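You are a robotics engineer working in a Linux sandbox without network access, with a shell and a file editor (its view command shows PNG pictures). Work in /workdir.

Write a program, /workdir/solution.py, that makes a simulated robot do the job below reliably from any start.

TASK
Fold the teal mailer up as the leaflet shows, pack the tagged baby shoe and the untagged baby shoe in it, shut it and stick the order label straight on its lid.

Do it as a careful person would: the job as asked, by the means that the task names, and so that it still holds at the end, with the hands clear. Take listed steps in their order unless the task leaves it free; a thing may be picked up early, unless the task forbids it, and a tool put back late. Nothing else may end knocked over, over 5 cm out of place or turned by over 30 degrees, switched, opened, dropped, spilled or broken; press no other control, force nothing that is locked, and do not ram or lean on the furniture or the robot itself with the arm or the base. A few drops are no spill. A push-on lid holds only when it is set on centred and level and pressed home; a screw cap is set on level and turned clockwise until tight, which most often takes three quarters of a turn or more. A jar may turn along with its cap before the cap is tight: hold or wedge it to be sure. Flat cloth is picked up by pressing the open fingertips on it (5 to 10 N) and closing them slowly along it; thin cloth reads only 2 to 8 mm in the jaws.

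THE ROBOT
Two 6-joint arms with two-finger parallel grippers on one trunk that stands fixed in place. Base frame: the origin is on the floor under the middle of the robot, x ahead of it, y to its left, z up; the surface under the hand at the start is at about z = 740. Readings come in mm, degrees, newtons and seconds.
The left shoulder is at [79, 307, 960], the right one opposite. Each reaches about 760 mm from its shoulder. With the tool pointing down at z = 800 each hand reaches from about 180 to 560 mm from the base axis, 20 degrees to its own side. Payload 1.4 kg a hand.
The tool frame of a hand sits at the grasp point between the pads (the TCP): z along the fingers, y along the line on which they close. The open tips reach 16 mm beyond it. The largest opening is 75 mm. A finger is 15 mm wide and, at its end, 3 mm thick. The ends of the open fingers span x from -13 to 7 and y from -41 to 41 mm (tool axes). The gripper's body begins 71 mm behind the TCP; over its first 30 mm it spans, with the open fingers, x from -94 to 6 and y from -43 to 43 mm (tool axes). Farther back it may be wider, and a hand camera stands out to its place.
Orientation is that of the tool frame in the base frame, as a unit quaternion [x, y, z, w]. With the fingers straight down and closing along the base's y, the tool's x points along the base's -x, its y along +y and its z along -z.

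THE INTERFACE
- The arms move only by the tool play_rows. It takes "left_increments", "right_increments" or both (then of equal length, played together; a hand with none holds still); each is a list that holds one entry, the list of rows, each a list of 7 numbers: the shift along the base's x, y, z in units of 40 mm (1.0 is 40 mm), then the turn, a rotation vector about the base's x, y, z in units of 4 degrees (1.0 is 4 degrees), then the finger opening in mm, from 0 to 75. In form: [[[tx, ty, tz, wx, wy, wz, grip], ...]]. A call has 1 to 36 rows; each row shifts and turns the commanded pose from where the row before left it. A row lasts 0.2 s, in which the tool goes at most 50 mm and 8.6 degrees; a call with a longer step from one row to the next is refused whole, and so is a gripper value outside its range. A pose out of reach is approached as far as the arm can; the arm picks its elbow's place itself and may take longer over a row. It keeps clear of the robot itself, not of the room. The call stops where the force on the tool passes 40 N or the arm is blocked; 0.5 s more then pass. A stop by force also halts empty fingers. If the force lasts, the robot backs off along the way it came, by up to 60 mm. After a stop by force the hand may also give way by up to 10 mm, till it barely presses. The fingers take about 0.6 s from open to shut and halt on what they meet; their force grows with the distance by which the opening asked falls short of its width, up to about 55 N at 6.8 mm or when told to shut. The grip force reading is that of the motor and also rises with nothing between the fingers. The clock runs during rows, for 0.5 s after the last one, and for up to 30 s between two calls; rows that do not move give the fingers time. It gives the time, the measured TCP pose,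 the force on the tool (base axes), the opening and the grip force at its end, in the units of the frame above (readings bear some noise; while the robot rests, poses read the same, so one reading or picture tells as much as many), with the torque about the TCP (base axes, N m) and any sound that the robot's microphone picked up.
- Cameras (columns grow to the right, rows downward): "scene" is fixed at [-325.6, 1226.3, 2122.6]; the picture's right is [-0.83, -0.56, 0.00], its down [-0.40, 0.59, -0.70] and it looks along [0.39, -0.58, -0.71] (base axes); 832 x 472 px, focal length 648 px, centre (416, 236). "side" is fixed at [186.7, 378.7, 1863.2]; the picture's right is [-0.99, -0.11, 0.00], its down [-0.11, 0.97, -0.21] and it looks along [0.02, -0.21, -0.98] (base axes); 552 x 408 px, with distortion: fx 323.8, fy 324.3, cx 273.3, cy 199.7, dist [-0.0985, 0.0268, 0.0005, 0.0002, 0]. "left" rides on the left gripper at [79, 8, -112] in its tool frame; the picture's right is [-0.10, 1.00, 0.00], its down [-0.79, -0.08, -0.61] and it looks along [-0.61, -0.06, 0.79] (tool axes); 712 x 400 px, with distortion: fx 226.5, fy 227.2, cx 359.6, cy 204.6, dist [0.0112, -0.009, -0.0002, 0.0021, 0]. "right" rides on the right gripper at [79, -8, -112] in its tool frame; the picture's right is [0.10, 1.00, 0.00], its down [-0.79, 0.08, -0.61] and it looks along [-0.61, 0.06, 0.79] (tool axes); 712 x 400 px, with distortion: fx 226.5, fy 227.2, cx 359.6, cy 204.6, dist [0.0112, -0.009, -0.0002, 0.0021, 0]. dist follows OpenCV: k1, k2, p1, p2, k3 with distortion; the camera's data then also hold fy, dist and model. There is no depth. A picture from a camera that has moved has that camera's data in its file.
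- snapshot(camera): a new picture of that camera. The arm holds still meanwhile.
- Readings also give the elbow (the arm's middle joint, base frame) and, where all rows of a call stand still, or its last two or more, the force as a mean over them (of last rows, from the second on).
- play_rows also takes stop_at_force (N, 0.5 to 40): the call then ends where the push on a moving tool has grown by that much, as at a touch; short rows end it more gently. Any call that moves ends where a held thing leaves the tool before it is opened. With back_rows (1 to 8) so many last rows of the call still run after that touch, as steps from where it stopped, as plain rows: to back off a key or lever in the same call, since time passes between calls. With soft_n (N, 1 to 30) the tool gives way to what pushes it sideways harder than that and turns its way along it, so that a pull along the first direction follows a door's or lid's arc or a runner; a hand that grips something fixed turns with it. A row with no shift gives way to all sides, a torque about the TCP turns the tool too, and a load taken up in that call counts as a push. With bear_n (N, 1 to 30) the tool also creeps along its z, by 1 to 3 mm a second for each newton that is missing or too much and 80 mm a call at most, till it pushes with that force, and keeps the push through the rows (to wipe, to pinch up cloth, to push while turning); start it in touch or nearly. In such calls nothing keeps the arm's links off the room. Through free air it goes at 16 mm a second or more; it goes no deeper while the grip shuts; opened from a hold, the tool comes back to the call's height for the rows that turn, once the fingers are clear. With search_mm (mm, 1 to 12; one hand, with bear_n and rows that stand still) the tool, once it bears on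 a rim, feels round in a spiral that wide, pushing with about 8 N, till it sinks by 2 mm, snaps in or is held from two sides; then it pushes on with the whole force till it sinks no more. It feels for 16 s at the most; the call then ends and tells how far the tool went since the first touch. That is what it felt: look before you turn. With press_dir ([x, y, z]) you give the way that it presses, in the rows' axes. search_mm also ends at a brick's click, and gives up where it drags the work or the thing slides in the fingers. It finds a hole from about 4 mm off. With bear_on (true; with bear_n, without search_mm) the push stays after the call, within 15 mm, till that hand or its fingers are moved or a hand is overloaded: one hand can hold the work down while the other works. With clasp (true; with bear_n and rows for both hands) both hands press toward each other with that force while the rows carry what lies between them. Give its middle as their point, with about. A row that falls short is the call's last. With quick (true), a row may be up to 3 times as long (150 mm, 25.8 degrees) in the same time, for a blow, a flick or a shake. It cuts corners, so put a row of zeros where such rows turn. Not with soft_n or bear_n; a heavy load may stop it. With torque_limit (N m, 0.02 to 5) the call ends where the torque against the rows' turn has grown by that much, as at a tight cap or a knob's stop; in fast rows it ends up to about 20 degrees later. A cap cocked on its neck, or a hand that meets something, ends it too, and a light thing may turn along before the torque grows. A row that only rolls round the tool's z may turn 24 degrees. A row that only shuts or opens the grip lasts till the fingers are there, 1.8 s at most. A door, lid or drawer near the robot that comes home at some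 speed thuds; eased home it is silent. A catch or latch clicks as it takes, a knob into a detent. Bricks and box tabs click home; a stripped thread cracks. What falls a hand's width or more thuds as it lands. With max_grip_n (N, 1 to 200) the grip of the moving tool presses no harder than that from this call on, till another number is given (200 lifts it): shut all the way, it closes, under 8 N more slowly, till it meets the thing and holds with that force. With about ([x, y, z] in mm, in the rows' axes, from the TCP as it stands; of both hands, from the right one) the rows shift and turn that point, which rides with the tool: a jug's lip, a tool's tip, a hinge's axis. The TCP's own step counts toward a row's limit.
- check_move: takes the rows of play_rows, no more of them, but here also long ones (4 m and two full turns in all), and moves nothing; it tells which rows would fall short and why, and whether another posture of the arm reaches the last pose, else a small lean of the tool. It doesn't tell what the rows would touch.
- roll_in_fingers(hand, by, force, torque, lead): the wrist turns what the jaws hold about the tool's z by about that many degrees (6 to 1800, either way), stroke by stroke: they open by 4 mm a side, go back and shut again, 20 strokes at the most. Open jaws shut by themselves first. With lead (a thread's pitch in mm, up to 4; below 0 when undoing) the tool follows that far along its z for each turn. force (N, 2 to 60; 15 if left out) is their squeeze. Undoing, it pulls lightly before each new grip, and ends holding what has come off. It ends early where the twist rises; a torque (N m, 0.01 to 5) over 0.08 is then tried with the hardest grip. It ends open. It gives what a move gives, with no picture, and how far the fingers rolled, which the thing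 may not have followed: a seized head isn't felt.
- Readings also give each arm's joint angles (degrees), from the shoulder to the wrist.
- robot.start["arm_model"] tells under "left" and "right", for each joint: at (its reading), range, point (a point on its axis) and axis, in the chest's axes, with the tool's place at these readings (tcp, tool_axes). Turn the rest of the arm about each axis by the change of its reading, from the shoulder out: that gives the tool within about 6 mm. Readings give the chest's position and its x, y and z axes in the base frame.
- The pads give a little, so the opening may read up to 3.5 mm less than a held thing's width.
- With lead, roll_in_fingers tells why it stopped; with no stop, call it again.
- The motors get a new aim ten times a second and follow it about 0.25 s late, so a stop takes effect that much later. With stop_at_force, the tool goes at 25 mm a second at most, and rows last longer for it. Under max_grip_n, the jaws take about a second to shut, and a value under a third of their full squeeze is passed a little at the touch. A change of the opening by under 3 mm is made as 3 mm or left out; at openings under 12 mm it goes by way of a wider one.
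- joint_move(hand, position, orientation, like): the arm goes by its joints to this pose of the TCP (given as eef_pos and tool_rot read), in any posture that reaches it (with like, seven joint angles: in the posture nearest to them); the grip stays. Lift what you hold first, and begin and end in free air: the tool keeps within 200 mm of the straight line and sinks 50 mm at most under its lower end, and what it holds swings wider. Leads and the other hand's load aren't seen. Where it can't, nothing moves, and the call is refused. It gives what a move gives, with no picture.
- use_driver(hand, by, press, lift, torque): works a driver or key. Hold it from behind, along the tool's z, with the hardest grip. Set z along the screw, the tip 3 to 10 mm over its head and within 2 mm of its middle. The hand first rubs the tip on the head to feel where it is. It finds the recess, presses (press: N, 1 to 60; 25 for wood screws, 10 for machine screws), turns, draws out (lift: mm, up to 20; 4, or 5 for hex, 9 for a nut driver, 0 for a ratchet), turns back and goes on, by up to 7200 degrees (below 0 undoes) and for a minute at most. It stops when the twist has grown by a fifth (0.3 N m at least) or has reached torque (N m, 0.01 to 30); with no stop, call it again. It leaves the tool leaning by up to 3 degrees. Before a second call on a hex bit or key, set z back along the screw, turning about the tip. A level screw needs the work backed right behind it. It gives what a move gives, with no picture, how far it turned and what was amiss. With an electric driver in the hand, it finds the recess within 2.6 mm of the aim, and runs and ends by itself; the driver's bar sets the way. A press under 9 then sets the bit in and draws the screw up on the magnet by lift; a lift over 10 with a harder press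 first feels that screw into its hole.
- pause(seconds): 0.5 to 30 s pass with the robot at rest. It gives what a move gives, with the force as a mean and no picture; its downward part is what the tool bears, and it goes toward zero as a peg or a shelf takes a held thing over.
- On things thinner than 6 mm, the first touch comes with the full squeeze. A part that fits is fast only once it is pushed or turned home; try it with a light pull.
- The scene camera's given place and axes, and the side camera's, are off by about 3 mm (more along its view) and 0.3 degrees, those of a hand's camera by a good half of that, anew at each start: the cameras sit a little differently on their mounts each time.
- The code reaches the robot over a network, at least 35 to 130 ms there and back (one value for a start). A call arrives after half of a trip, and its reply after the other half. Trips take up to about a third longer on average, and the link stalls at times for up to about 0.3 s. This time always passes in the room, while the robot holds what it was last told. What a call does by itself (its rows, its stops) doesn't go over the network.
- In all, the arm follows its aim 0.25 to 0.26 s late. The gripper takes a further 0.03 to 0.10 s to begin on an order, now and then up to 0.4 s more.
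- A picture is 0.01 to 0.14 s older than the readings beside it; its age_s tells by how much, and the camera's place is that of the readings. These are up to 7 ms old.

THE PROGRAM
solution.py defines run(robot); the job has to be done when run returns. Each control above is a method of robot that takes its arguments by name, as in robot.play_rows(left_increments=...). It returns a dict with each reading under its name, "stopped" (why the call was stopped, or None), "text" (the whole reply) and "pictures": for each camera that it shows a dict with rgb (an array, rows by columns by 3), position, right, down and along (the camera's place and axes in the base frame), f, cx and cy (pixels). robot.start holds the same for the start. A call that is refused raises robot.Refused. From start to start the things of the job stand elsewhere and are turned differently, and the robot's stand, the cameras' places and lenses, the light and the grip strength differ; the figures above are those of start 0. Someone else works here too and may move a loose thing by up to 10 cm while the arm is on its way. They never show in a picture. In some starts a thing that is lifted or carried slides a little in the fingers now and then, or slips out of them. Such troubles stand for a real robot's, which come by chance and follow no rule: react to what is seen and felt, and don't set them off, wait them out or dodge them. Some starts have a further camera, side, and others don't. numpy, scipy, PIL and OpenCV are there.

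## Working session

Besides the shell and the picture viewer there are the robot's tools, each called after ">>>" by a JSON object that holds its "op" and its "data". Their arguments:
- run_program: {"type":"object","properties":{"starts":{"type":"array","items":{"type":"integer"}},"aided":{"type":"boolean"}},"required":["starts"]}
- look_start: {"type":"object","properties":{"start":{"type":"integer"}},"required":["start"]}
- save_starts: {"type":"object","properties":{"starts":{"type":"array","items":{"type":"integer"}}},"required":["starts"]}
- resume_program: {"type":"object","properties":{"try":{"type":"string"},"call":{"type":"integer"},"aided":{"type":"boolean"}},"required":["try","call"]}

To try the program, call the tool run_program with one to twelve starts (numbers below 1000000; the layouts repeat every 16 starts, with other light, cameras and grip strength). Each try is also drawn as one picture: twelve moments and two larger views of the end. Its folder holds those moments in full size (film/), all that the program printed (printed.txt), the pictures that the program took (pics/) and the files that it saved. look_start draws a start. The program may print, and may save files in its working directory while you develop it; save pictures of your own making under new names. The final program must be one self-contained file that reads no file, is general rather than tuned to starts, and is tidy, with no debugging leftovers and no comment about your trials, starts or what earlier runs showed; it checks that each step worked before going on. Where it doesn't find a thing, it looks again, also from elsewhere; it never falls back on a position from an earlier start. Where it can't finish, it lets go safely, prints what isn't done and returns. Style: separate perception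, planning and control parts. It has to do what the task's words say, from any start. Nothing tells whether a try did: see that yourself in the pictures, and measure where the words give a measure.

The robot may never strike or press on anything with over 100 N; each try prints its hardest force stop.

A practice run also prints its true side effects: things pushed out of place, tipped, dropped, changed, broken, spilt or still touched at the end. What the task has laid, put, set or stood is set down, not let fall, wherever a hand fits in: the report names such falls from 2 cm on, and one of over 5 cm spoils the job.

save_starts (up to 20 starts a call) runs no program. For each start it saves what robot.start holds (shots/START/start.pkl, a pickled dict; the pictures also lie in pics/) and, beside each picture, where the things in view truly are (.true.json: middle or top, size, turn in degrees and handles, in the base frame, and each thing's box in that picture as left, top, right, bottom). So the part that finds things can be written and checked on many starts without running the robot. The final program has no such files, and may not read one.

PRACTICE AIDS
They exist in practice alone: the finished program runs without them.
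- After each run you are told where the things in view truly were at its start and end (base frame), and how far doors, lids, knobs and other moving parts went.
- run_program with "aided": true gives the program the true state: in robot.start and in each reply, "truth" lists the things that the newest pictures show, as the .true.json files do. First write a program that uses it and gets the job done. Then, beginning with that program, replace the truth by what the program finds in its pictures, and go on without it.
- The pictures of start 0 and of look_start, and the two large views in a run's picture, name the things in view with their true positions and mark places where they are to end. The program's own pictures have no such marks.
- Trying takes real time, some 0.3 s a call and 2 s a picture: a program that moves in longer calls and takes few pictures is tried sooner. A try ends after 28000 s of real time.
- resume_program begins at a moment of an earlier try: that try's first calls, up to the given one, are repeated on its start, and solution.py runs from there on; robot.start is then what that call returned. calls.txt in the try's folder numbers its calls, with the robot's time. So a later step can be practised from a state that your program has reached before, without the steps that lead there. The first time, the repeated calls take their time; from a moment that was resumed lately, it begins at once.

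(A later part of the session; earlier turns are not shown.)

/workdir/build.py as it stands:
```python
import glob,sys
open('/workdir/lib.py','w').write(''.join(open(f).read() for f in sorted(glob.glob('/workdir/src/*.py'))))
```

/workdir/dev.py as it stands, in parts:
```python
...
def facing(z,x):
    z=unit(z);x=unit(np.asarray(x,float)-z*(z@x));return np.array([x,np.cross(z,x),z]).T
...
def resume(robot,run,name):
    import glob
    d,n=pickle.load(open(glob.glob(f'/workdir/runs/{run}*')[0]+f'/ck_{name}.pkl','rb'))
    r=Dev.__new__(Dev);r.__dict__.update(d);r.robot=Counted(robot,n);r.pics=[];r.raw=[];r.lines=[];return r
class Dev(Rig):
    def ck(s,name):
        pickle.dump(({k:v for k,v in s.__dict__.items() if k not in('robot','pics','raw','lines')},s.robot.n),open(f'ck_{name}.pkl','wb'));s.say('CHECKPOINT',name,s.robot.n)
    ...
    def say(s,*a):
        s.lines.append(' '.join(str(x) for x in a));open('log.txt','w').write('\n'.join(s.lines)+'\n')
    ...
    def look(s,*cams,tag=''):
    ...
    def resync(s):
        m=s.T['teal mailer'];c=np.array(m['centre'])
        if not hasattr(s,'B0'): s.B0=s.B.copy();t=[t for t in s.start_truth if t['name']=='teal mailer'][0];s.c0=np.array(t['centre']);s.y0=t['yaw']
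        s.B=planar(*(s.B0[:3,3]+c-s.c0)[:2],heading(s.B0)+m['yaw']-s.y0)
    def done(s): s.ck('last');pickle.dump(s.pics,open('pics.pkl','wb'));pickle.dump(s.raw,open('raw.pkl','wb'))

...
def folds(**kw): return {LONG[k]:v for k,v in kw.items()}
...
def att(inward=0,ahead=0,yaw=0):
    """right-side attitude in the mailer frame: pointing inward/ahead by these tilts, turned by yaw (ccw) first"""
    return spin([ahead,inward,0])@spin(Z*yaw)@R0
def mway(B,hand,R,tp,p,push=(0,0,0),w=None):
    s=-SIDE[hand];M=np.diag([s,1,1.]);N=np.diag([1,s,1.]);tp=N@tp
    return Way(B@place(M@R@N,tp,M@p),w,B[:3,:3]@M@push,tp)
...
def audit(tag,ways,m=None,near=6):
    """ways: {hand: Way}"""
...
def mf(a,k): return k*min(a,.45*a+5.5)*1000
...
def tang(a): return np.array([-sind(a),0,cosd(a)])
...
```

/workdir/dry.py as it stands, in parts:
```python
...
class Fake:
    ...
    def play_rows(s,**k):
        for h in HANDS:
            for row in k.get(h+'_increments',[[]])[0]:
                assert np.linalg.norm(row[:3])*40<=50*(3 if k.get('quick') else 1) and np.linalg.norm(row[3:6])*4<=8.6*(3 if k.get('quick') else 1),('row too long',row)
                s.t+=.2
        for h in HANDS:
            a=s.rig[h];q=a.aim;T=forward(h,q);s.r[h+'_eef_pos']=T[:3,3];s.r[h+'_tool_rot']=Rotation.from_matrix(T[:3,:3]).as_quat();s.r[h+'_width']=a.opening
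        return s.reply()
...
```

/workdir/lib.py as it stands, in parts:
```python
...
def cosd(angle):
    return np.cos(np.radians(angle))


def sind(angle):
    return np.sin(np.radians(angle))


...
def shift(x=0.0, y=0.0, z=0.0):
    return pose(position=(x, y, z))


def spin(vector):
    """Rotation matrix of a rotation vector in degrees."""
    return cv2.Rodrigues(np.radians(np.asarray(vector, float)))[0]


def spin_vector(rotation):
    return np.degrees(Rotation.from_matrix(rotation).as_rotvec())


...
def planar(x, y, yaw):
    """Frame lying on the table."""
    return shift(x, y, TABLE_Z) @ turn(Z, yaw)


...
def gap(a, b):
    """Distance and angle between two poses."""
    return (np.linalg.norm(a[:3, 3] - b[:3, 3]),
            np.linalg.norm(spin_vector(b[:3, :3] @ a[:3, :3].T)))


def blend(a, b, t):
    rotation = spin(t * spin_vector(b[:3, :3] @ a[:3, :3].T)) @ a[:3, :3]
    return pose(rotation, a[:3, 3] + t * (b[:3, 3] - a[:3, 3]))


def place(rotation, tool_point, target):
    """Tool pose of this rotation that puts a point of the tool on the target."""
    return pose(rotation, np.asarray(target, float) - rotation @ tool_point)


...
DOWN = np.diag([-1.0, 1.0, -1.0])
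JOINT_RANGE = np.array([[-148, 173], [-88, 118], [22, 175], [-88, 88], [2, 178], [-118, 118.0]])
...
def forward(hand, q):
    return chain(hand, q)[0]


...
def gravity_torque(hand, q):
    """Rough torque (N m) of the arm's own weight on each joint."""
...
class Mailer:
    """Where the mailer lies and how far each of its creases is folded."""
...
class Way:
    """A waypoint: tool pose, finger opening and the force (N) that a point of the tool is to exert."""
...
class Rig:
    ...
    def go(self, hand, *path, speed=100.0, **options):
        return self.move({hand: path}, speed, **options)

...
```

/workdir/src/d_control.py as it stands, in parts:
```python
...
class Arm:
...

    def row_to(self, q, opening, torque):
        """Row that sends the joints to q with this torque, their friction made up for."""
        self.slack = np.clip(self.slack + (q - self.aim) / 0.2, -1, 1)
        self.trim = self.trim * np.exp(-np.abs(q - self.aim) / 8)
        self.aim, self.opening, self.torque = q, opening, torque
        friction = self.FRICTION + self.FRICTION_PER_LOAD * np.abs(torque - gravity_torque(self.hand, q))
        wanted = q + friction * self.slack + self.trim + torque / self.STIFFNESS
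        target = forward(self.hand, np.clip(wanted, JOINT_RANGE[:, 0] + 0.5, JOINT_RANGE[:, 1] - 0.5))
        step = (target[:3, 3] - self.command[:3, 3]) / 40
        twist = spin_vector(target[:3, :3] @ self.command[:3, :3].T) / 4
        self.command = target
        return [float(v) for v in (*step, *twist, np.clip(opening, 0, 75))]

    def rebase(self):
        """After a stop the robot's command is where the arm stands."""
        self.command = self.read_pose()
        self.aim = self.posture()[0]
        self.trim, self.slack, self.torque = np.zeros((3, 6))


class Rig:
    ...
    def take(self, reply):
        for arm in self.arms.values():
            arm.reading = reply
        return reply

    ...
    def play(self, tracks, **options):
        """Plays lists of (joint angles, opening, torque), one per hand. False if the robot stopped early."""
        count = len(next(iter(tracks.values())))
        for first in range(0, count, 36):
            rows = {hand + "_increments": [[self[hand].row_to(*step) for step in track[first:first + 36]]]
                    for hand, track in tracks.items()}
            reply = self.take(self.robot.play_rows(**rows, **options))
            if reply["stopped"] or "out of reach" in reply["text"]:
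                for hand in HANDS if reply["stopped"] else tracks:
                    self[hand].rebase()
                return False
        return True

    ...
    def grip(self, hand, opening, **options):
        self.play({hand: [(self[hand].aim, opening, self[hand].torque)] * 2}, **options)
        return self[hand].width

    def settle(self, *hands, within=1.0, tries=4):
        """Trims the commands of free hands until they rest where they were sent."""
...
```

```bash
cd /workdir && cat >> dev.py <<'E'
def wlink(a,b,s=92,d=33):
    u=lambda t:np.array([cosd(t),0,sind(t)])
    return np.array([62,0,.85])+58.1*u(a)+s*u(a+b)+d*u(a+b+90)
E
cat > solution.py <<'E'
import sys
sys.path.insert(0,'/workdir')
from dev import *
def run(robot):
    r=resume(robot,'045','held3')
    try: exp(r)
    finally: r.done()
def exp(r):
    h,g='right','left';y=-77;tp=[0,0,0];T0=36
    def W(a,b,f=1,w=0,up=0):
        F=(mf(a,.003)+mf(-b,.003)+20)/58.1*f
        return r.w(h,att(T0-a-b,0,90),tp,wlink(a,b)+y*Y+up*Z,F*tang(a),w=w)
    r.go(h,W(0,0,0,30,70),speed=150);r.settle(h)
    r.go(h,W(0,0,0,30),speed=80);r.grip(h,0);r.say(r[h].width)
    for path in (((8,-8),(20,-20),(35,-35),(50,-48),(70,-62),(90,-75),(110,-88)),((125,-100),(140,-112)),((150,-121),)):
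        r.go(h,*[W(a,b) for a,b in path],speed=60);r.say(r.now(h,tp),wlink(*path[-1]));r.look(h,'scene')
    r.go(h,W(130,-108,.65),W(105,-85,.35),W(82,-64,0),speed=80);r.look(h);r.grip(h,40);r.go(h,W(82,-64,0,40,60));r.look(h,'scene');r.ck('B')
    r.off(g,100)
E
python3 dry.py
```

```text
dry: time 13 {}
```

>>> {"op": "resume_program", "data": {"try": "045_start3", "call": 100, "aided": true}}

```text
start 3: the program ran to its end; ended at 173 s after 22 calls; force stops 0; side effects: none; picture: runs/049_start3/film.png
truly, at the start (base frame, mm): teal mailer middle [431.0, -43.0, 741.0], turned -87.0 degrees; tagged baby shoe middle [430.0, 258.0, 761.0], turned 87.0 degrees; teal mailer inside top [435.0, -43.0, 742.0], turned -87.0 degrees; untagged baby shoe middle [610.0, 205.0, 761.0], turned -59.0 degrees; order label middle [542.0, -427.0, 815.0], turned -55.0 degrees; teal mailer right front ear middle [347.0, -159.0, 741.0], turned to -0.0 degrees (shut 90.0, open 0.0); teal mailer left front ear middle [335.0, 63.0, 741.0], turned to -0.0 degrees (shut 90.0, open 0.0); teal mailer right wall top middle [439.0, -189.0, 741.0], turned to 0.0 degrees (shut 90.0, open 0.0); teal mailer right outer wall middle [437.0, -158.0, 741.0], turned to 0.0 degrees (shut 90.0, open 0.0); teal mailer right inner wall middle [440.0, -220.0, 741.0], turned to 0.0 degrees (shut 90.0, open 0.0); teal mailer left wall top middle [423.0, 103.0, 741.0], turned to 0.0 degrees (shut 90.0, open 0.0); teal mailer left inner wall middle [421.0, 134.0, 741.0], turned to 0.0 degrees (shut 90.0, open 0.0); teal mailer left outer wall middle [425.0, 72.0, 741.0], turned to 0.0 degrees (shut 90.0, open 0.0); teal mailer front wall middle [340.0, -48.0, 741.0],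 turned to 0.0 degrees (shut 90.0, open 0.0); teal mailer right back ear middle [526.0, -149.0, 741.0], turned to 0.0 degrees (shut 90.0, open 0.0); teal mailer left back ear middle [514.0, 73.0, 741.0], turned to 0.0 degrees (shut 90.0, open 0.0)
truly, at the end (base frame, mm): teal mailer middle [388.0, -6.0, 741.0], turned -167.0 degrees; tagged baby shoe middle [430.0, 258.0, 761.0], turned 87.0 degrees; teal mailer inside top [388.0, -10.0, 742.0], turned -167.0 degrees; untagged baby shoe middle [610.0, 205.0, 761.0], turned -59.0 degrees; order label middle [542.0, -427.0, 815.0], turned -55.0 degrees; teal mailer front wall middle [372.0, 60.0, 769.0], turned to 76.8 degrees (shut 90.0, open 0.0); teal mailer right lid wing middle [347.0, -172.0, 813.0], turned to 89.6 degrees (shut 90.0, open 0.0); teal mailer back wall middle [405.0, -79.0, 767.0], turned to 63.2 degrees (shut 90.0, open 0.0); teal mailer tuck flap middle [437.0, -211.0, 815.0], turned to 90.6 degrees (shut 90.0, open 0.0); teal mailer right front ear middle [263.0, 39.0, 767.0], turned to -10.9 degrees (shut 90.0, open 0.0); teal mailer lid middle [422.0, -151.0, 791.0], turned to -65.0 degrees (shut 90.0, open 0.0); teal mailer left front ear middle [478.0, 91.0, 767.0], turned to -10.9 degrees (shut 90.0, open 0.0); teal mailer right outer wall middle [276.0, -33.0, 741.0], turned to 0.0 degrees (shut 90.0, open 0.0); teal mailer right back ear middle [298.0, -107.0, 764.0], turned to -6.4 degrees (shut 90.0, open 0.0); teal mailer left outer wall middle [499.0, 20.0, 741.0], turned to 0.0 degrees (shut 90.0, open 0.0); teal mailer right wall top middle [245.0, -40.0, 741.0], turned to -0.0 degrees (shut 90.0, open 0.0)
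truly, parts that move: teal mailer right front ear turns from 90 (shut) to 0 (open) degrees: -0 at the start, -10.9 to -0 on the way, -10.9 at the end; teal mailer left front ear turns from 90 (shut) to 0 (open) degrees: -0 at the start, -10.9 to -0 on the way, -10.9 at the end; teal mailer right wall top turns from 90 (shut) to 0 (open) degrees: 0 at the start, 0 to 0 on the way, -0 at the end; teal mailer right outer wall turns from 90 (shut) to 0 (open) degrees: 0 at the start, 0 to 0 on the way, 0 at the end; teal mailer right inner wall turns from 90 (shut) to 0 (open) degrees: 0 at the start, 0 to 0 on the way, 0 at the end; teal mailer left wall top turns from 90 (shut) to 0 (open) degrees: 0 at the start, 0 to 0 on the way, 0 at the end; teal mailer left inner wall turns from 90 (shut) to 0 (open) degrees: 0 at the start, 0 to 0 on the way, 0 at the end; teal mailer left outer wall turns from 90 (shut) to 0 (open) degrees: 0 at the start, 0 to 0.2 on the way, 0 at the end
```

```bash
cd /workdir && cat $(ls -d runs/* | tail -1)/log.txt
```

```text
1.1
[109.8 -76.7 117.2] [115.1   0.  120.5]
LOOK 0  [387.0, -6.0, 741.0] -167.0 tilt 0 {'Rw': 89.7, 'F': 76.8, 'B': 115.5, 'T': 90.7, 'lid': -94.3, 'Rfe': -10.9, 'Lfe': -10.9}
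[ 80.  -77.1 107. ] [ 83.2   0.  110.5]
LOOK 2  [388.0, -6.0, 741.0] -167.0 tilt 0 {'Rw': 90.1, 'F': 76.8, 'B': 142.9, 'T': 90.7, 'lid': -115.3, 'Rbe': -8.8, 'Rfe': -10.9, 'Lfe': -10.9}
[ 75.6 -76.9 103.7] [ 76.2   0.  103.4]
LOOK 4  [388.0, -6.0, 741.0] -167.0 tilt 0 {'Rw': 90.2, 'F': 76.8, 'B': 147.6, 'T': 90.7, 'lid': -119.0, 'Rbe': -20.9, 'Rfe': -10.9, 'Lfe': -10.9, 'Lw': 94.2}
LOOK 6  [388.0, -6.0, 741.0] -167.0 tilt 0 {'Rw': 89.7, 'F': 76.8, 'T': 90.7, 'lid': -65.0, 'B': 83.1, 'Rfe': -10.9, 'Rbe': -6.4, 'Lfe': -10.9}
LOOK 7  [388.0, -6.0, 741.0] -167.0 tilt 0 {'F': 76.8, 'B': 63.2, 'Rw': 89.6, 'Rfe': -10.9, 'Lfe': -10.9, 'T': 90.6, 'Rbe': -6.4, 'lid': -65.0}
CHECKPOINT B 121
CHECKPOINT last 122
```

```bash
cd /workdir && cp solution.py tmp/s049.py
cat >> dev.py <<'E'
def earpose(sy,lean,e,r,h,tilt):
    """work frame; sy=-1 front. returns R, TCP"""
    up=np.array([0,sy*sind(lean),cosd(lean)]);inn=np.array([0,-sy*cosd(lean),sind(lean)])
    d=X*cosd(e)+inn*sind(e);p=np.array([83.3,sy*62,.85])+up*h+d*r
    z=-up*cosd(tilt)-d*sind(tilt)
    return facing(z,d*sy),p
def _ear(r,h,sy,lean0,last=150):
    rad,hh,tilt,e0=((34,44,0,20),(48,46,30,0))[sy>0];lean=(12,8)[sy>0]
    def W(e,w=0,up=0,l=lean,dy=0):
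        R,p=earpose(sy,l,e,rad,hh,tilt);return r.w(h,R,[0,0,0],p+up*Z+dy*Y,w=w)
    dy=sy*(40*sind(lean0)-40*sind(lean)+rad*sind(e0+8))*.6
    r.go(h,W(e0,50,60,dy=dy),speed=150);r.settle(h,within=2);r.go(h,W(e0,50,dy=dy),speed=80);r.go(h,W(e0,0),W(e0,0),W(e0,0),speed=40);r.say('w',r[h].width);r.look(h)
    r.go(h,*[W(e) for e in np.linspace(e0,last,8)[1:]],speed=100);r.say(r.now(h,[0,0,0]),earpose(sy,lean,last,rad,hh,tilt)[1]);r.look(h,'scene')
    r.go(h,*[W(e) for e in np.linspace(last,78,4)[1:]],speed=100);r.go(h,W(78,36),W(78,36),W(78,36,50),speed=120);r.look(h,'scene')
Dev.ear=_ear
E
cat > solution.py <<'E'
import sys
sys.path.insert(0,'/workdir')
from dev import *
def run(robot):
    r=resume(robot,'049','last')
    try: exp(r)
    finally: r.done()
def exp(r):
    h,g='right','left'
    r.go(g,Way(place(DOWN,np.zeros(3),[300,330,920])),speed=250)
    R=facing([0,sind(10),-cosd(10)],X);p=np.array([25,-62-40*sind(13),40]);B0=r.B;B1=planar(355,-30,-90)
    def W(t,w=0,up=0): return Way(blend(B0,B1,t)@place(R,np.zeros(3),p+up*Z),w)
    r.go(h,Way(shift(0,0,60)@r[h].goal),W(0,36,110),W(0,36,50),speed=200);r.go(h,W(0,36),speed=80);r.grip(h,0);r.say('w',r[h].width)
    r.go(h,*[W(t) for t in np.linspace(0,1,6)[1:]],speed=100);r.settle(h);r.grip(h,36);r.go(h,W(1,36,70),speed=150)
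    r.B=B1;r.look(h,'scene');r.resync();r.ck('away')
    r.press(g,att(25),[175,-20],14)
    r.ear(h,-1,13);r.ck('e1');r.ear(h,1,27);r.ck('e2')
E
python3 dry.py
```

```text
dry: time 0 {}Traceback (most recent call last):
  File "/workdir/dry.py", line 46, in <module>
    try: runpy.run_path('/workdir/solution.py')['run'](F)
         ~~~~~~~~~~~~~~~~~~~~~~~~~~~~~~~~~~~~~~~~~~~~~^^^
  File "/workdir/solution.py", line 6, in run
    try: exp(r)
         ~~~^^^
  File "/workdir/solution.py", line 10, in exp
    r.go(g,Way(place(DOWN,np.zeros(3),[300,330,920])),speed=250)
    ~~~~^^^^^^^^^^^^^^^^^^^^^^^^^^^^^^^^^^^^^^^^^^^^^^^^^^^^^^^^
  File "/workdir/lib.py", line 642, in go
    return self.move({hand: path}, speed, **options)
           ~~~~~~~~~^^^^^^^^^^^^^^^^^^^^^^^^^^^^^^^^
  File "/workdir/lib.py", line 639, in move
    return self.play(tracks, **options)
           ~~~~~~~~~^^^^^^^^^^^^^^^^^^^
  File "/workdir/dry.py", line 38, in checked
    return play(s,tracks,**o)
  File "/workdir/lib.py", line 609, in play
    reply = self.take(self.robot.play_rows(**rows, **options))
                      ~~~~~~~~~~~~~~~~~~~~^^^^^^^^^^^^^^^^^^^
  File "/workdir/dev.py", line 16, in f
    return v(**kw)
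  File "/workdir/dry.py", line 18, in play_rows
    assert np.linalg.norm(row[:3])*40<=50*(3 if k.get('quick') else 1) and np.linalg.norm(row[3:6])*4<=8.6*(3 if k.get('quick') else 1),('row too long',row)
           ^^^^^^^^^^^^^^^^^^^^^^^^^^^^^^^^^^^^^^^^^^^^^^^^^^^^^^^^^^^^^^^^^^^^^^^^^^^^^^^^^^^^^^^^^^^^^^^^^^^^^^^^^^^^^^^^^^^^^^^^^^^^
AssertionError: ('row too long', [-0.41071611560396376, 1.295992396094616, 0.04432947027627563, 1.1497032247280026, 0.2923084795522608, -0.3946025096918511, 0.0])
```

```bash
cd /workdir && python3 - <<'E'
s=open('src/d_control.py').read()
a=s.index('    def row_to(');b=s.index('    def rebase(')
s=s[:a]+'''    def command_for(self, q, opening, torque):
        """Commanded pose that sends the joints to q with this torque, their friction made up for."""
        self.slack = np.clip(self.slack + (q - self.aim) / 0.2, -1, 1)
        self.trim = self.trim * np.exp(-np.abs(q - self.aim) / 8)
        self.aim, self.opening, self.torque = q, opening, torque
        friction = self.FRICTION + self.FRICTION_PER_LOAD * np.abs(torque - gravity_torque(self.hand, q))
        wanted = q + friction * self.slack + self.trim + torque / self.STIFFNESS
        return forward(self.hand, np.clip(wanted, JOINT_RANGE[:, 0] + 0.5, JOINT_RANGE[:, 1] - 0.5))

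    def row_to(self, command):
        step = (command[:3, 3] - self.command[:3, 3]) / 40
        twist = spin_vector(command[:3, :3] @ self.command[:3, :3].T) / 4
        self.command = command
        return [float(v) for v in (*step, *twist, np.clip(self.opening, 0, 75))]

'''+s[b:]
a=s.index('        count = len(next(iter(tracks');b=s.index('            reply = self.take(self.robot.play_rows')
s=s[:a]+'''        rows = {hand: [] for hand in tracks}
        for steps in zip(*tracks.values()):
            legs = {hand: (self[hand].command, self[hand].command_for(*step)) for hand, step in zip(tracks, steps)}
            count = int(np.ceil((np.array([gap(*leg) for leg in legs.values()]) / (49.0, 8.5)).max() + 1e-9))
            for hand, leg in legs.items():
                rows[hand] += [self[hand].row_to(blend(*leg, (i + 1) / count)) for i in range(count)]
        for first in range(0, len(next(iter(rows.values()))), 36):
            batch = {hand + "_increments": [rows[hand][first:first + 36]] for hand in rows}
'''+s[b:].replace("play_rows(**rows,","play_rows(**batch,")
open('src/d_control.py','w').write(s)
E
python3 build.py; python3 dry.py 2>&1 | tail -5
```

```text
    return self.move({hand: path}, speed, **options)
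           ~~~~~~~~~^^^^^^^^^^^^^^^^^^^^^^^^^^^^^^^^
  File "/workdir/lib.py", line 642, in move
    raise Failed(f"the {hand} hand cannot reach where it is needed")
lib.Failed: the right hand cannot reach where it is needed
```

```bash
cd /workdir && python3 dry.py 2>&1 | grep -A1 "solution.py\|dev.py\|dry:" | cut -c1-220; cat > tmp/a.py <<'E'
import sys;sys.path.insert(0,'/workdir')
from dev import *
B=planar(355,-30,-90)
for sy,rad,hh,tilt,lean in((-1,34,44,0,12),(1,48,46,30,8)):
    for e in(20,50,90,120,150):
        R,p=earpose(sy,lean,e,rad,hh,tilt)
        audit(f'{sy} {e}',{'right':mway(B,'right',R,np.zeros(3),p,np.zeros(3),0)},Mailer(B,folds(F=78,B=82,lid=-65,T=90,Lw=92,Rw=92,Rfe=e if sy<0 else 75,Rbe=e if sy>0 else 0)),near=5)
E
python3 tmp/a.py
```

```text
dry: time 2 {}
Traceback (most recent call last):
--
    try: runpy.run_path('/workdir/solution.py')['run'](F)
         ~~~~~~~~~~~~~~~~~~~~~~~~~~~~~~~~~~~~~~~~~~~~~^^^
  File "/workdir/solution.py", line 6, in run
    try: exp(r)
--
  File "/workdir/solution.py", line 13, in exp
    r.go(h,Way(shift(0,0,60)@r[h].goal),W(0,36,110),W(0,36,50),speed=200);r.go(h,W(0,36),speed=80);r.grip(h,0);r.say('w',r[h].width)
-1 20 | r q[ 28  11 143  15  96  97] mg 21/21 tab 106 xmin 216 Rfe:-1#1
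-1 50 | r q[ 29  16 133  20  96  68] mg 42/42 tab 111 xmin 194 Rfe:-1#0
-1 90 | r q[ 35  23 122  25  97  35] mg 53/53 tab 117 xmin 181 Rfe:-1#25
-1 120 | r q[ 41  26 118  27  98  11] mg 57/57 tab 113 xmin 188 Rfe:-1#0
-1 150 | r q[ 48  27 118  27  99 -12] mg 57/57 tab 108 xmin 208 Rfe:-1#0
1 20 | r q[ 16  31 111  26  64 -50] mg 62/62 tab 94 xmin 345 Rbe:-1#23
1 50 | r q[ 22  24 122  12  78 -15] mg 53/53 tab 105 xmin 267 Rbe:-1#31
1 90 | r q[ 32  25 119  17 102  30] mg 56/56 tab 111 xmin 224 Rbe:-1#0
1 120 | r q[ 37  34 104  36 113  65] mg 52/52 tab 108 xmin 249 Rbe:-1#8
1 150 | r q[ 38  48  80  62 115  99] mg 19/19 tab 98 xmin 316 Rbe:-1#23
```

```bash
cd /workdir && sed -i 's/R=facing(\[0,sind(10),-cosd(10)\],X);/R=facing([0,sind(8),-cosd(8)],X)@spin(Y*-20);/' solution.py; python3 dry.py 2>&1 | grep -A1 "solution.py\|dev.py\|dry:" | cut -c1-220
```

```text
dry: time 45 {}
```

>>> {"op": "resume_program", "data": {"try": "049_start3", "call": 122, "aided": true}}

```text
start 3: the program ran to its end; ended at 239 s after 40 calls; force stops 0; side effects: mailer left inner is still touched; picture: runs/050_start3/film.png
truly, at the start (base frame, mm): teal mailer middle [431.0, -43.0, 741.0], turned -87.0 degrees; tagged baby shoe middle [430.0, 258.0, 761.0], turned 87.0 degrees; teal mailer inside top [435.0, -43.0, 742.0], turned -87.0 degrees; untagged baby shoe middle [610.0, 205.0, 761.0], turned -59.0 degrees; order label middle [542.0, -427.0, 815.0], turned -55.0 degrees; teal mailer right front ear middle [347.0, -159.0, 741.0], turned to -0.0 degrees (shut 90.0, open 0.0); teal mailer left front ear middle [335.0, 63.0, 741.0], turned to -0.0 degrees (shut 90.0, open 0.0); teal mailer right wall top middle [439.0, -189.0, 741.0], turned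 to 0.0 degrees (shut 90.0, open 0.0); teal mailer right outer wall middle [437.0, -158.0, 741.0], turned to 0.0 degrees (shut 90.0, open 0.0); teal mailer right inner wall middle [440.0, -220.0, 741.0], turned to 0.0 degrees (shut 90.0, open 0.0); teal mailer left wall top middle [423.0, 103.0, 741.0], turned to 0.0 degrees (shut 90.0, open 0.0); teal mailer left inner wall middle [421.0, 134.0, 741.0], turned to 0.0 degrees (shut 90.0, open 0.0); teal mailer left outer wall middle [425.0, 72.0, 741.0], turned to 0.0 degrees (shut 90.0, open 0.0); teal mailer front wall middle [340.0, -48.0, 741.0], turned to 0.0 degrees (shut 90.0, open 0.0); teal mailer right back ear middle [526.0, -149.0, 741.0], turned to 0.0 degrees (shut 90.0, open 0.0); teal mailer left back ear middle [514.0, 73.0, 741.0], turned to 0.0 degrees (shut 90.0, open 0.0)
truly, at the end (base frame, mm): teal mailer middle [353.0, -26.0, 741.0], turned -89.0 degrees; tagged baby shoe middle [430.0, 258.0, 761.0], turned 87.0 degrees; teal mailer inside top [357.0, -26.0, 742.0], turned -89.0 degrees; untagged baby shoe middle [610.0, 205.0, 761.0], turned -59.0 degrees; order label middle [542.0, -427.0, 815.0], turned -55.0 degrees; teal mailer left inner wall middle [349.0, 151.0, 741.0], turned to 0.6 degrees (shut 90.0, open 0.0); teal mailer left wall top middle [349.0, 120.0, 741.0], turned to -0.6 degrees (shut 90.0, open 0.0); teal mailer right back ear middle [405.0, -114.0, 778.0], turned to 77.3 degrees (shut 90.0, open 0.0); teal mailer left outer wall middle [350.0, 89.0, 741.0], turned to -0.0 degrees (shut 90.0, open 0.0); teal mailer left front ear middle [277.0, 83.0, 767.0], turned to -10.8 degrees (shut 90.0, open 0.0); teal mailer right front ear middle [313.0, -116.0, 774.0],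 turned to 77.9 degrees (shut 90.0, open 0.0); teal mailer right outer wall middle [355.0, -141.0, 741.0], turned to 0.8 degrees (shut 90.0, open 0.0); teal mailer right wall top middle [356.0, -172.0, 742.0], turned to 0.7 degrees (shut 90.0, open 0.0); teal mailer left back ear middle [427.0, 86.0, 765.0], turned to -5.3 degrees (shut 90.0, open 0.0); teal mailer back wall middle [428.0, -24.0, 767.0], turned to 63.7 degrees (shut 90.0, open 0.0); teal mailer right inner wall middle [357.0, -203.0, 743.0], turned to -0.1 degrees (shut 90.0, open 0.0)
truly, parts that move: teal mailer right front ear turns from 90 (shut) to 0 (open) degrees: -0 at the start, -10.9 to 150.7 on the way, 77.9 at the end; teal mailer left front ear turns from 90 (shut) to 0 (open) degrees: -0 at the start, -10.9 to -0 on the way, -10.8 at the end; teal mailer right wall top turns from 90 (shut) to 0 (open) degrees: 0 at the start, 0 to 0.7 on the way, 0.7 at the end; teal mailer right outer wall turns from 90 (shut) to 0 (open) degrees: 0 at the start, 0 to 0.9 on the way, 0.8 at the end; teal mailer right inner wall turns from 90 (shut) to 0 (open) degrees: 0 at the start, -0.1 to 0 on the way, -0.1 at the end; teal mailer left wall top turns from 90 (shut) to 0 (open) degrees: 0 at the start, -0.6 to 2.2 on the way, -0.6 at the end; teal mailer left inner wall turns from 90 (shut) to 0 (open) degrees: 0 at the start, 0 to 2.8 on the way, 0.6 at the end; teal mailer left outer wall turns from 90 (shut) to 0 (open) degrees: 0 at the start, -6.4 to 0.7 on the way, -0 at the end
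```

```bash
cd /workdir && cat $(ls -d runs/* | tail -1)/log.txt
```

```text
w 1.1
LOOK 0  [352.0, -25.0, 741.0] -89.0 tilt 0 {'F': 77.0, 'Rfe': -10.9, 'Lfe': -10.9, 'B': 60.0, 'Rbe': -4.9, 'Lbe': -5.3}
CHECKPOINT away 134
w 1.0
LOOK 2  [348.0, -26.0, 742.0] -90.0 tilt 1 {'Rfe': 22.1, 'Li': 1.4, 'Lt': 1.0, 'Lo': -3.3, 'Ro': 0.9, 'F': 79.1, 'Lbe': -5.3, 'Rbe': -4.0, 'B': 59.6}
[ 49.9 -57.1  46. ] [ 53.9 -54.5  47.4]
LOOK 3  [349.0, -26.0, 741.0] -90.0 tilt 0 {'Rfe': 150.7, 'Li': 0.7, 'F': 79.3, 'Lo': -0.7, 'Lfe': -10.9, 'Ro': 0.8, 'Lbe': -5.3, 'B': 59.6}
LOOK 5  [349.0, -26.0, 741.0] -90.0 tilt 0 {'Li': 0.8, 'Rfe': 77.9, 'Lo': -1.0, 'Lfe': -10.8, 'Ro': 0.8, 'F': 77.3, 'Lbe': -5.3, 'Rbe': -4.0}
CHECKPOINT e1 149
w 1.1
LOOK 7  [353.0, -26.0, 744.0] -89.0 tilt 1 {'Li': 2.8, 'Rbe': 0.4, 'Lt': 2.2, 'Lo': -6.4, 'Ro': 0.9, 'Rt': 0.7, 'Lfe': -10.8, 'Rw': 89.5, 'Lbe': -5.3, 'Rfe': 77.9}
[44.  44.  50.9] [41.7 44.6 49.7]
LOOK 8  [353.0, -26.0, 742.0] -89.0 tilt 1 {'Li': 0.6, 'Rbe': 149.9, 'Lt': -0.6, 'B': 82.6, 'Lo': 0.7, 'Lfe': -10.8, 'lid': -63.4, 'Ro': 0.8, 'Rw': 89.5, 'Rfe': 77.9, 'Lbe': -5.3}
LOOK 10  [353.0, -26.0, 741.0] -89.0 tilt 0 {'Li': 0.6, 'Lt': -0.6, 'Rbe': 77.3, 'Lfe': -10.8, 'Rfe': 77.9, 'Ro': 0.8, 'Rt': 0.7, 'Lbe': -5.3, 'B': 63.7}
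CHECKPOINT e2 162
CHECKPOINT last 162
```

```bash
cd /workdir && cp solution.py tmp/s050.py
cat >> dev.py <<'E'
def U(t): return np.array([cosd(t),0,sind(t)])
def roll(o,t,r): return np.array([85.9,0,.85])+58*U(o)+4.7*U(o+t)+r*U(o+2*t)
def _side(r,h,y=-20,stop=9):
    tp=np.array([3,3,16.]);hinge=np.array([146.2,y,0]);R=att(0);Yv=y*Y
    r.lift(h,R,tp,hinge[:2],[1,0],59.3,.0012,45,mid=28,var=[(-4,4,.6)]*3,down=4.5);r.look(h)
    r.go(h,r.w(h,R,tp,hinge+75*U(42)),r.w(h,R,tp,[218,y,25]),speed=80);r.go(h,r.w(h,R,[3,28,16],[216,y,12],w=50),r.w(h,R,[3,28,16],[214,y,3]),speed=80);r.look(h)
    r.go(h,*[r.w(h,att(tl),[3,30,9],roll(o,t,57)+Yv,mf(t,.002)/57*tang(o+2*t)-F*U(o+2*t)) for o,t,F,tl in((2,4,0,0),(2,4,3,0),(6,13,3,0),(14,21,2,0),(25,27,1,8),(34,31,0,20))],speed=40);r.say(r.now(h,[3,28,16]));r.look(h)
    def P(o,t,tl,w,q=42,f=None): return r.w(h,att(tl),[0,w/2+1.5,16],roll(o,t,q)+Yv,mf(t,.002)/q*tang(o+2*t) if f is None else f,w=w)
    r.go(h,P(44,36,32,50,46),P(54,43,38,50),P(63,51,36,48),speed=50);r.say(r.now(h,[0,25,16]),roll(63,51,42));r.look(h,'scene')
    r.go(h,P(73,58,25,42),P(85,66,10,35,f=-1.5*X-Z),speed=40);r.say(r.now(h,[0,19,16]),roll(85,66,42));r.look(h,'scene')
    r.go(h,P(90,76,0,25,f=-2*X),speed=30);r.say(r.now(h,[0,14,16]),roll(90,76,42));r.look(h)
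    C=lambda w,z,f=2:r.w(h,R,[0,0,16],[86.8-max(w,6.4)/2,y,z],-f*X,w=w)
    r.go(h,C(16,19),C(16,19),C(10,18),C(10,18),speed=30);r.look(h);r.go(h,C(0,18),C(0,18),C(0,18),speed=30);r.say('w',r[h].width,r.now(h,[0,0,16]));r.look(h)
    r.go(h,r.w(h,R,[0,0,16],[83.5,y,18],w=30),r.w(h,R,[0,0,16],[83.5,y,18]),r.w(h,R,[0,0,16],[83.5,y,90]),speed=100);r.look(h,'scene')
Dev.side=_side
E
cat > solution.py <<'E'
import sys
sys.path.insert(0,'/workdir')
from dev import *
def run(robot):
    r=resume(robot,'050','e2')
    try: exp(r)
    finally: r.done()
def exp(r):
    h,g='right','left';tp=[0,0,16]
    r.go(h,r.w(h,att(25),tp,[175,-20,100]),speed=200);r.off(g,90);r.press(h,att(25),[175,-20],14);r.look('scene');r.resync()
    r.ear(g,-1,13);r.ear(g,1,27);r.ck('ears')
    r.go(g,r.w(g,att(35,0,90),tp,[25,-5,100],w=0),speed=200);r.off(h,50);r.look('scene');r.resync();r.press(g,att(35,0,90),[25,-5],16);r.ck('held4')
    r.side(h);r.ck('side1')
E
python3 dry.py 2>&1 | grep -A1 "solution.py\|dev.py\|dry:" | cut -c1-220
```

```text
dry: time 60 {}
```

>>> {"op": "resume_program", "data": {"try": "050_start3", "call": 162, "aided": true}}

```text
start 3: the program ran to its end; ended at 325 s after 61 calls; force stops 0; side effects: mailer is still touched; picture: runs/051_start3/film.png
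truly, at the start (base frame, mm): teal mailer middle [431.0, -43.0, 741.0], turned -87.0 degrees; tagged baby shoe middle [430.0, 258.0, 761.0], turned 87.0 degrees; teal mailer inside top [435.0, -43.0, 742.0], turned -87.0 degrees; untagged baby shoe middle [610.0, 205.0, 761.0], turned -59.0 degrees; order label middle [542.0, -427.0, 815.0], turned -55.0 degrees; teal mailer right front ear middle [347.0, -159.0, 741.0], turned to -0.0 degrees (shut 90.0, open 0.0); teal mailer left front ear middle [335.0, 63.0, 741.0], turned to -0.0 degrees (shut 90.0, open 0.0); teal mailer right wall top middle [439.0, -189.0, 741.0], turned to 0.0 degrees (shut 90.0, open 0.0); teal mailer right outer wall middle [437.0, -158.0, 741.0], turned to 0.0 degrees (shut 90.0, open 0.0); teal mailer right inner wall middle [440.0, -220.0, 741.0], turned to 0.0 degrees (shut 90.0, open 0.0); teal mailer left wall top middle [423.0, 103.0, 741.0], turned to 0.0 degrees (shut 90.0, open 0.0); teal mailer left inner wall middle [421.0, 134.0, 741.0], turned to 0.0 degrees (shut 90.0, open 0.0); teal mailer left outer wall middle [425.0, 72.0, 741.0], turned to 0.0 degrees (shut 90.0, open 0.0); teal mailer front wall middle [340.0, -48.0, 741.0], turned to 0.0 degrees (shut 90.0, open 0.0); teal mailer right back ear middle [526.0, -149.0, 741.0], turned to 0.0 degrees (shut 90.0, open 0.0); teal mailer left back ear middle [514.0, 73.0, 741.0], turned to 0.0 degrees (shut 90.0, open 0.0)
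truly, at the end (base frame, mm): teal mailer middle [352.0, -25.0, 741.0], turned -88.0 degrees; tagged baby shoe middle [430.0, 258.0, 761.0], turned 87.0 degrees; teal mailer inside top [356.0, -25.0, 742.0], turned -88.0 degrees; untagged baby shoe middle [610.0, 205.0, 761.0], turned -59.0 degrees; order label middle [542.0, -427.0, 815.0], turned -55.0 degrees; teal mailer left front ear middle [307.0, 62.0, 774.0], turned to 78.5 degrees (shut 90.0, open 0.0); teal mailer front wall middle [284.0, -27.0, 769.0], turned to 77.3 degrees (shut 90.0, open 0.0); teal mailer right front ear middle [313.0, -116.0, 774.0], turned to 77.9 degrees (shut 90.0, open 0.0); teal mailer left back ear middle [399.0, 66.0, 778.0], turned to 76.9 degrees (shut 90.0, open 0.0); teal mailer left outer wall middle [348.0, 90.0, 741.0], turned to 0.7 degrees (shut 90.0, open 0.0); teal mailer back wall middle [427.0, -23.0, 767.0], turned to 63.6 degrees (shut 90.0, open 0.0); teal mailer right back ear middle [407.0, -118.0, 777.0], turned to 65.7 degrees (shut 90.0, open 0.0); teal mailer right outer wall middle [356.0, -140.0, 741.0], turned to 0.3 degrees (shut 90.0, open 0.0); teal mailer left wall top middle [347.0, 121.0, 742.0], turned to 0.7 degrees (shut 90.0, open 0.0); teal mailer right wall top middle [357.0, -171.0, 741.0], turned to 0.3 degrees (shut 90.0, open 0.0); teal mailer right inner wall middle [358.0, -202.0, 741.0], turned to -1.0 degrees (shut 90.0, open 0.0)
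truly, parts that move: teal mailer right front ear turns from 90 (shut) to 0 (open) degrees: -0 at the start, -10.9 to 150.7 on the way, 77.9 at the end; teal mailer left front ear turns from 90 (shut) to 0 (open) degrees: -0 at the start, -10.9 to 150.8 on the way, 78.5 at the end; teal mailer right wall top turns from 90 (shut) to 0 (open) degrees: 0 at the start, -0.6 to 10.8 on the way, 0.3 at the end; teal mailer right outer wall turns from 90 (shut) to 0 (open) degrees: 0 at the start, -7 to 1.7 on the way, 0.3 at the end; teal mailer right inner wall turns from 90 (shut) to 0 (open) degrees: 0 at the start, -1 to 10.7 on the way, -1 at the end; teal mailer left wall top turns from 90 (shut) to 0 (open) degrees: 0 at the start, -0.6 to 2.2 on the way, 0.7 at the end; teal mailer left inner wall turns from 90 (shut) to 0 (open) degrees: 0 at the start, 0 to 2.8 on the way, 0.5 at the end; teal mailer left outer wall turns from 90 (shut) to 0 (open) degrees: 0 at the start, -6.4 to 1.6 on the way, 0.7 at the end
```

```bash
cd /workdir && cat $(ls -d runs/* | tail -1)/log.txt
```

```text
LOOK 0  [353.0, -26.0, 741.0] -89.0 tilt 0 {'Rfe': 77.9, 'Li': 0.6, 'Lt': -0.6, 'Rbe': 77.3, 'Lfe': -10.8, 'Lbe': -5.3, 'F': 77.0}
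w 1.1
LOOK 1  [348.0, -25.0, 743.0] -87.0 tilt 1 {'Lfe': 22.3, 'Ri': 2.4, 'Rt': 1.8, 'Ro': -5.7, 'Lo': 1.5, 'Li': 0.6, 'Rfe': 77.8, 'Rbe': 77.2, 'F': 79.2, 'Lbe': -3.4}
[ 51.3 -55.9  49.5] [ 53.9 -54.5  47.4]
LOOK 2  [348.0, -25.0, 743.0] -87.0 tilt 1 {'Lfe': 150.8, 'Ri': 0.6, 'Rt': -0.5, 'F': 79.9, 'Ro': 1.1, 'Rfe': 77.8, 'Lo': 0.8, 'Rbe': 77.2, 'B': 62.7, 'Lbe': -4.0}
LOOK 4  [348.0, -25.0, 741.0] -87.0 tilt 0 {'Ri': 0.7, 'Lfe': 78.5, 'Ro': -1.0, 'Rfe': 77.8, 'Lo': 0.8, 'Rbe': 77.2, 'F': 77.7, 'Lbe': -4.0, 'Li': 0.6}
w 1.1
LOOK 6  [352.0, -25.0, 744.0] -88.0 tilt 2 {'Ri': 3.1, 'Rt': 2.2, 'Ro': -7.0, 'Lo': 1.6, 'Lt': 0.8, 'Lw': 93.7, 'Rfe': 77.7, 'Li': 0.5, 'Rbe': 77.1, 'Lfe': 78.5}
[47.2 42.7 56.1] [41.7 44.6 49.7]
LOOK 7  [352.0, -25.0, 744.0] -88.0 tilt 2 {'Lbe': 149.7, 'Ri': 0.6, 'Rt': -0.5, 'B': 83.8, 'Ro': 1.7, 'Rfe': 77.7, 'Lw': 93.7, 'Lo': 0.8, 'lid': -62.7, 'Lfe': 78.5, 'Rbe': 77.1}
LOOK 9  [352.0, -25.0, 741.0] -88.0 tilt 0 {'Ri': 0.6, 'Rt': -0.6, 'Lbe': 76.9, 'Rfe': 77.7, 'Lfe': 78.5, 'Lo': 0.8, 'Rbe': 77.1, 'Lt': 0.8, 'Lw': 93.7, 'B': 64.0}
CHECKPOINT ears 190
LOOK 11  [352.0, -25.0, 741.0] -88.0 tilt 0 {'Ri': 0.6, 'Rt': -0.6, 'Rfe': 77.7, 'Lfe': 78.5, 'Lbe': 76.9, 'F': 77.5, 'Rbe': 77.1, 'B': 64.0, 'Lo': 0.8, 'Lt': 0.8}
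CHECKPOINT held4 196
lift -4 4 0.6 [213.5 -22.4  -1.3] [202.6 -21.7  -1.2] r 57.5 a 23.4 True
LOOK 12  [352.0, -25.0, 741.0] -88.0 tilt 0 {'Ri': -1.0, 'Rt': 0.3, 'Lfe': 78.5, 'F': 77.5, 'Lbe': 76.9, 'Ro': 0.3, 'Lo': 0.7, 'B': 63.6, 'Rfe': 77.7, 'Rbe': 77.1, 'Lt': 0.8}
LOOK 13  [352.0, -25.0, 741.0] -88.0 tilt 0 {'Lfe': 78.5, 'Ri': -1.0, 'F': 77.5, 'Lbe': 76.9, 'Lo': 0.7, 'B': 63.6, 'Rt': 0.3, 'Lt': 0.8, 'Ro': 0.3, 'Rfe': 77.7, 'Rbe': 77.1}
[126.4 -20.1  85.7]
LOOK 14  [352.0, -25.0, 741.0] -88.0 tilt 0 {'Lfe': 78.5, 'F': 77.5, 'Lbe': 76.9, 'Lo': 0.7, 'B': 63.6, 'Rt': 0.3, 'Ri': -1.0, 'Rfe': 77.7, 'Ro': 0.3, 'Rbe': 77.1, 'Lt': 0.8}
[ 72.5 -21.2  61.2] [69.8  0.  67.7]
LOOK 15  [352.0, -25.0, 741.0] -88.0 tilt 0 {'Rfe': 77.7, 'Ro': 0.3, 'Lfe': 78.5, 'F': 77.5, 'Rbe': 77.1, 'Rt': 0.3, 'Lbe': 76.9, 'Lo': 0.7, 'B': 63.6, 'Ri': -1.0, 'Lt': 0.8}
[ 48.6 -16.9  33.4] [53.3  0.  35.6]
LOOK 17  [352.0, -25.0, 741.0] -88.0 tilt 0 {'Rfe': 88.7, 'Ro': 0.3, 'Lfe': 78.5, 'Rbe': 77.1, 'F': 77.2, 'Lbe': 76.9, 'Lo': 0.7, 'Rt': 0.3, 'B': 63.6, 'Lt': 0.8, 'Ri': -1.0}
[ 50.8 -15.6  22.2] [61.6  0.  22.9]
LOOK 19  [352.0, -25.0, 741.0] -88.0 tilt 0 {'Rfe': 97.5, 'Ro': 0.3, 'Lfe': 78.5, 'Rbe': 77.1, 'F': 76.7, 'Lbe': 76.9, 'Lo': 0.7, 'B': 63.6, 'Rt': 0.3, 'Lt': 0.8, 'Ri': -1.0}
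LOOK 20  [352.0, -25.0, 741.0] -88.0 tilt 0 {'Rfe': 100.9, 'Ro': 0.3, 'Rbe': 77.1, 'Lfe': 78.5, 'F': 76.7, 'Lbe': 76.9, 'Rt': 0.3, 'Lo': 0.7, 'B': 63.6, 'Ri': -1.0, 'Lt': 0.8}
w 1.0 [ 81.4 -14.6  15.6]
LOOK 21  [352.0, -25.0, 741.0] -88.0 tilt 0 {'Rfe': 91.0, 'Ro': 0.3, 'Rbe': 74.1, 'Lfe': 78.5, 'F': 77.3, 'Rt': 0.3, 'Lbe': 76.9, 'Lo': 0.7, 'B': 63.6, 'Ri': -1.0, 'Lt': 0.7}
LOOK 22  [352.0, -25.0, 741.0] -88.0 tilt 0 {'Lfe': 78.5, 'F': 77.3, 'Rfe': 77.9, 'Lbe': 76.9, 'Lo': 0.7, 'B': 63.6, 'Rbe': 65.7, 'Ro': 0.3, 'Lt': 0.7, 'Rt': 0.3, 'Ri': -1.0}
CHECKPOINT side1 223
CHECKPOINT last 223
```

```bash
cd /workdir && cp solution.py tmp/s051.py
cat >> dev.py <<'E'
def _quick(s,h,R0_,tp,hinge,run,L,k,top,F=4.5,th=-4,follow=.6,down=4.5,v=70):
    hinge=np.array([*hinge,0.]);run=np.array([*run,0.]);e=hinge+L*run;ax=np.cross(run,Z);R=spin(-th*ax)@R0_
    s.go(h,s.w(h,R,tp,e+9*run+22*Z,w=0),speed=150);s.go(h,s.w(h,R,tp,e+7*run+4*Z),speed=60)
    s.go(h,s.w(h,R,tp,e+7*run+1.5*Z),s.w(h,R,tp,e+7*run,-Z),s.w(h,R,tp,e+7*run,-2.5*Z),s.w(h,R,tp,e+7*run,-down*Z),speed=30);out=[s.now(h,tp)]
    s.go(h,s.w(h,R,tp,e,-(F+down*.6)*run-down*Z),speed=20);out.append(s.now(h,tp));r0=np.clip((out[1]-hinge)@run+.7,L-4,L+4)
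    def way(a):
        u=run*cosd(a)+Z*sind(a);t=Z*cosd(a)-run*sind(a)
        return s.w(h,spin(ax*follow*min(a,30))@R,tp,hinge+r0*u,k*min(a,.45*a+5.5)*1000/L*t-np.interp(a,[30,60,90],[F,2.5,.8])*u)
    s.go(h,way(0),*[way(a) for a in np.arange(10,top+1,10)],speed=v);p=s.now(h,tp)-hinge
    s.say('quick',*out,f'r {np.hypot(p@run,p[2]):.1f} a {np.degrees(np.arctan2(p[2],p@run)):.1f}')
Dev.quick=_quick
E
python3 - <<'E'
s=open('dev.py').read()
s=s.replace("r.lift(h,R,tp,hinge[:2],[1,0],59.3,.0012,45,mid=28,var=[(-4,4,.6)]*3,down=4.5);r.look(h)","r.quick(h,R,tp,hinge[:2],[1,0],59.3,.0012,50,F=5,v=80);r.look(h)")
s=s.replace("r.w(h,R,[3,28,16],[214,y,3]),speed=80);r.look(h)","r.w(h,R,[3,28,16],[214,y,3]),speed=80);r.look(h)\n    if r.ang.get('Ri',0)+r.ang.get('Li',0)<3 and r.ang: return\n    r.ck('set')")
open('dev.py','w').write(s)
E
cat > solution.py <<'E'
import sys
sys.path.insert(0,'/workdir')
from dev import *
def run(robot):
    r=resume(robot,'051','held4')
    try: exp(r)
    finally: r.done()
def exp(r):
    r.side('right');r.ck('side1')
E
python3 dry.py 2>&1 | grep -A1 "solution.py\|dev.py\|dry:" | cut -c1-220
cat > lg.sh <<'E'
#!/bin/bash
# log of the newest run; optional regex of angle keys to keep
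f=$(ls -d /workdir/runs/* | tail -1)/log.txt
python3 - "$f" "$1" <<'P'
import sys,re,ast
for l in open(sys.argv[1]):
    l=l.rstrip()
    if l.startswith('LOOK') and '{' in l:
        a,b=l.split('{',1);d=ast.literal_eval('{'+b)
        l=a.replace('.0','')+' '.join(f'{k}={v}' for k,v in sorted(d.items()) if not sys.argv[2] or re.fullmatch(sys.argv[2],k))
    print(l)
P
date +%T
E
chmod +x lg.sh
```

```text
dry: time 19 {}
```

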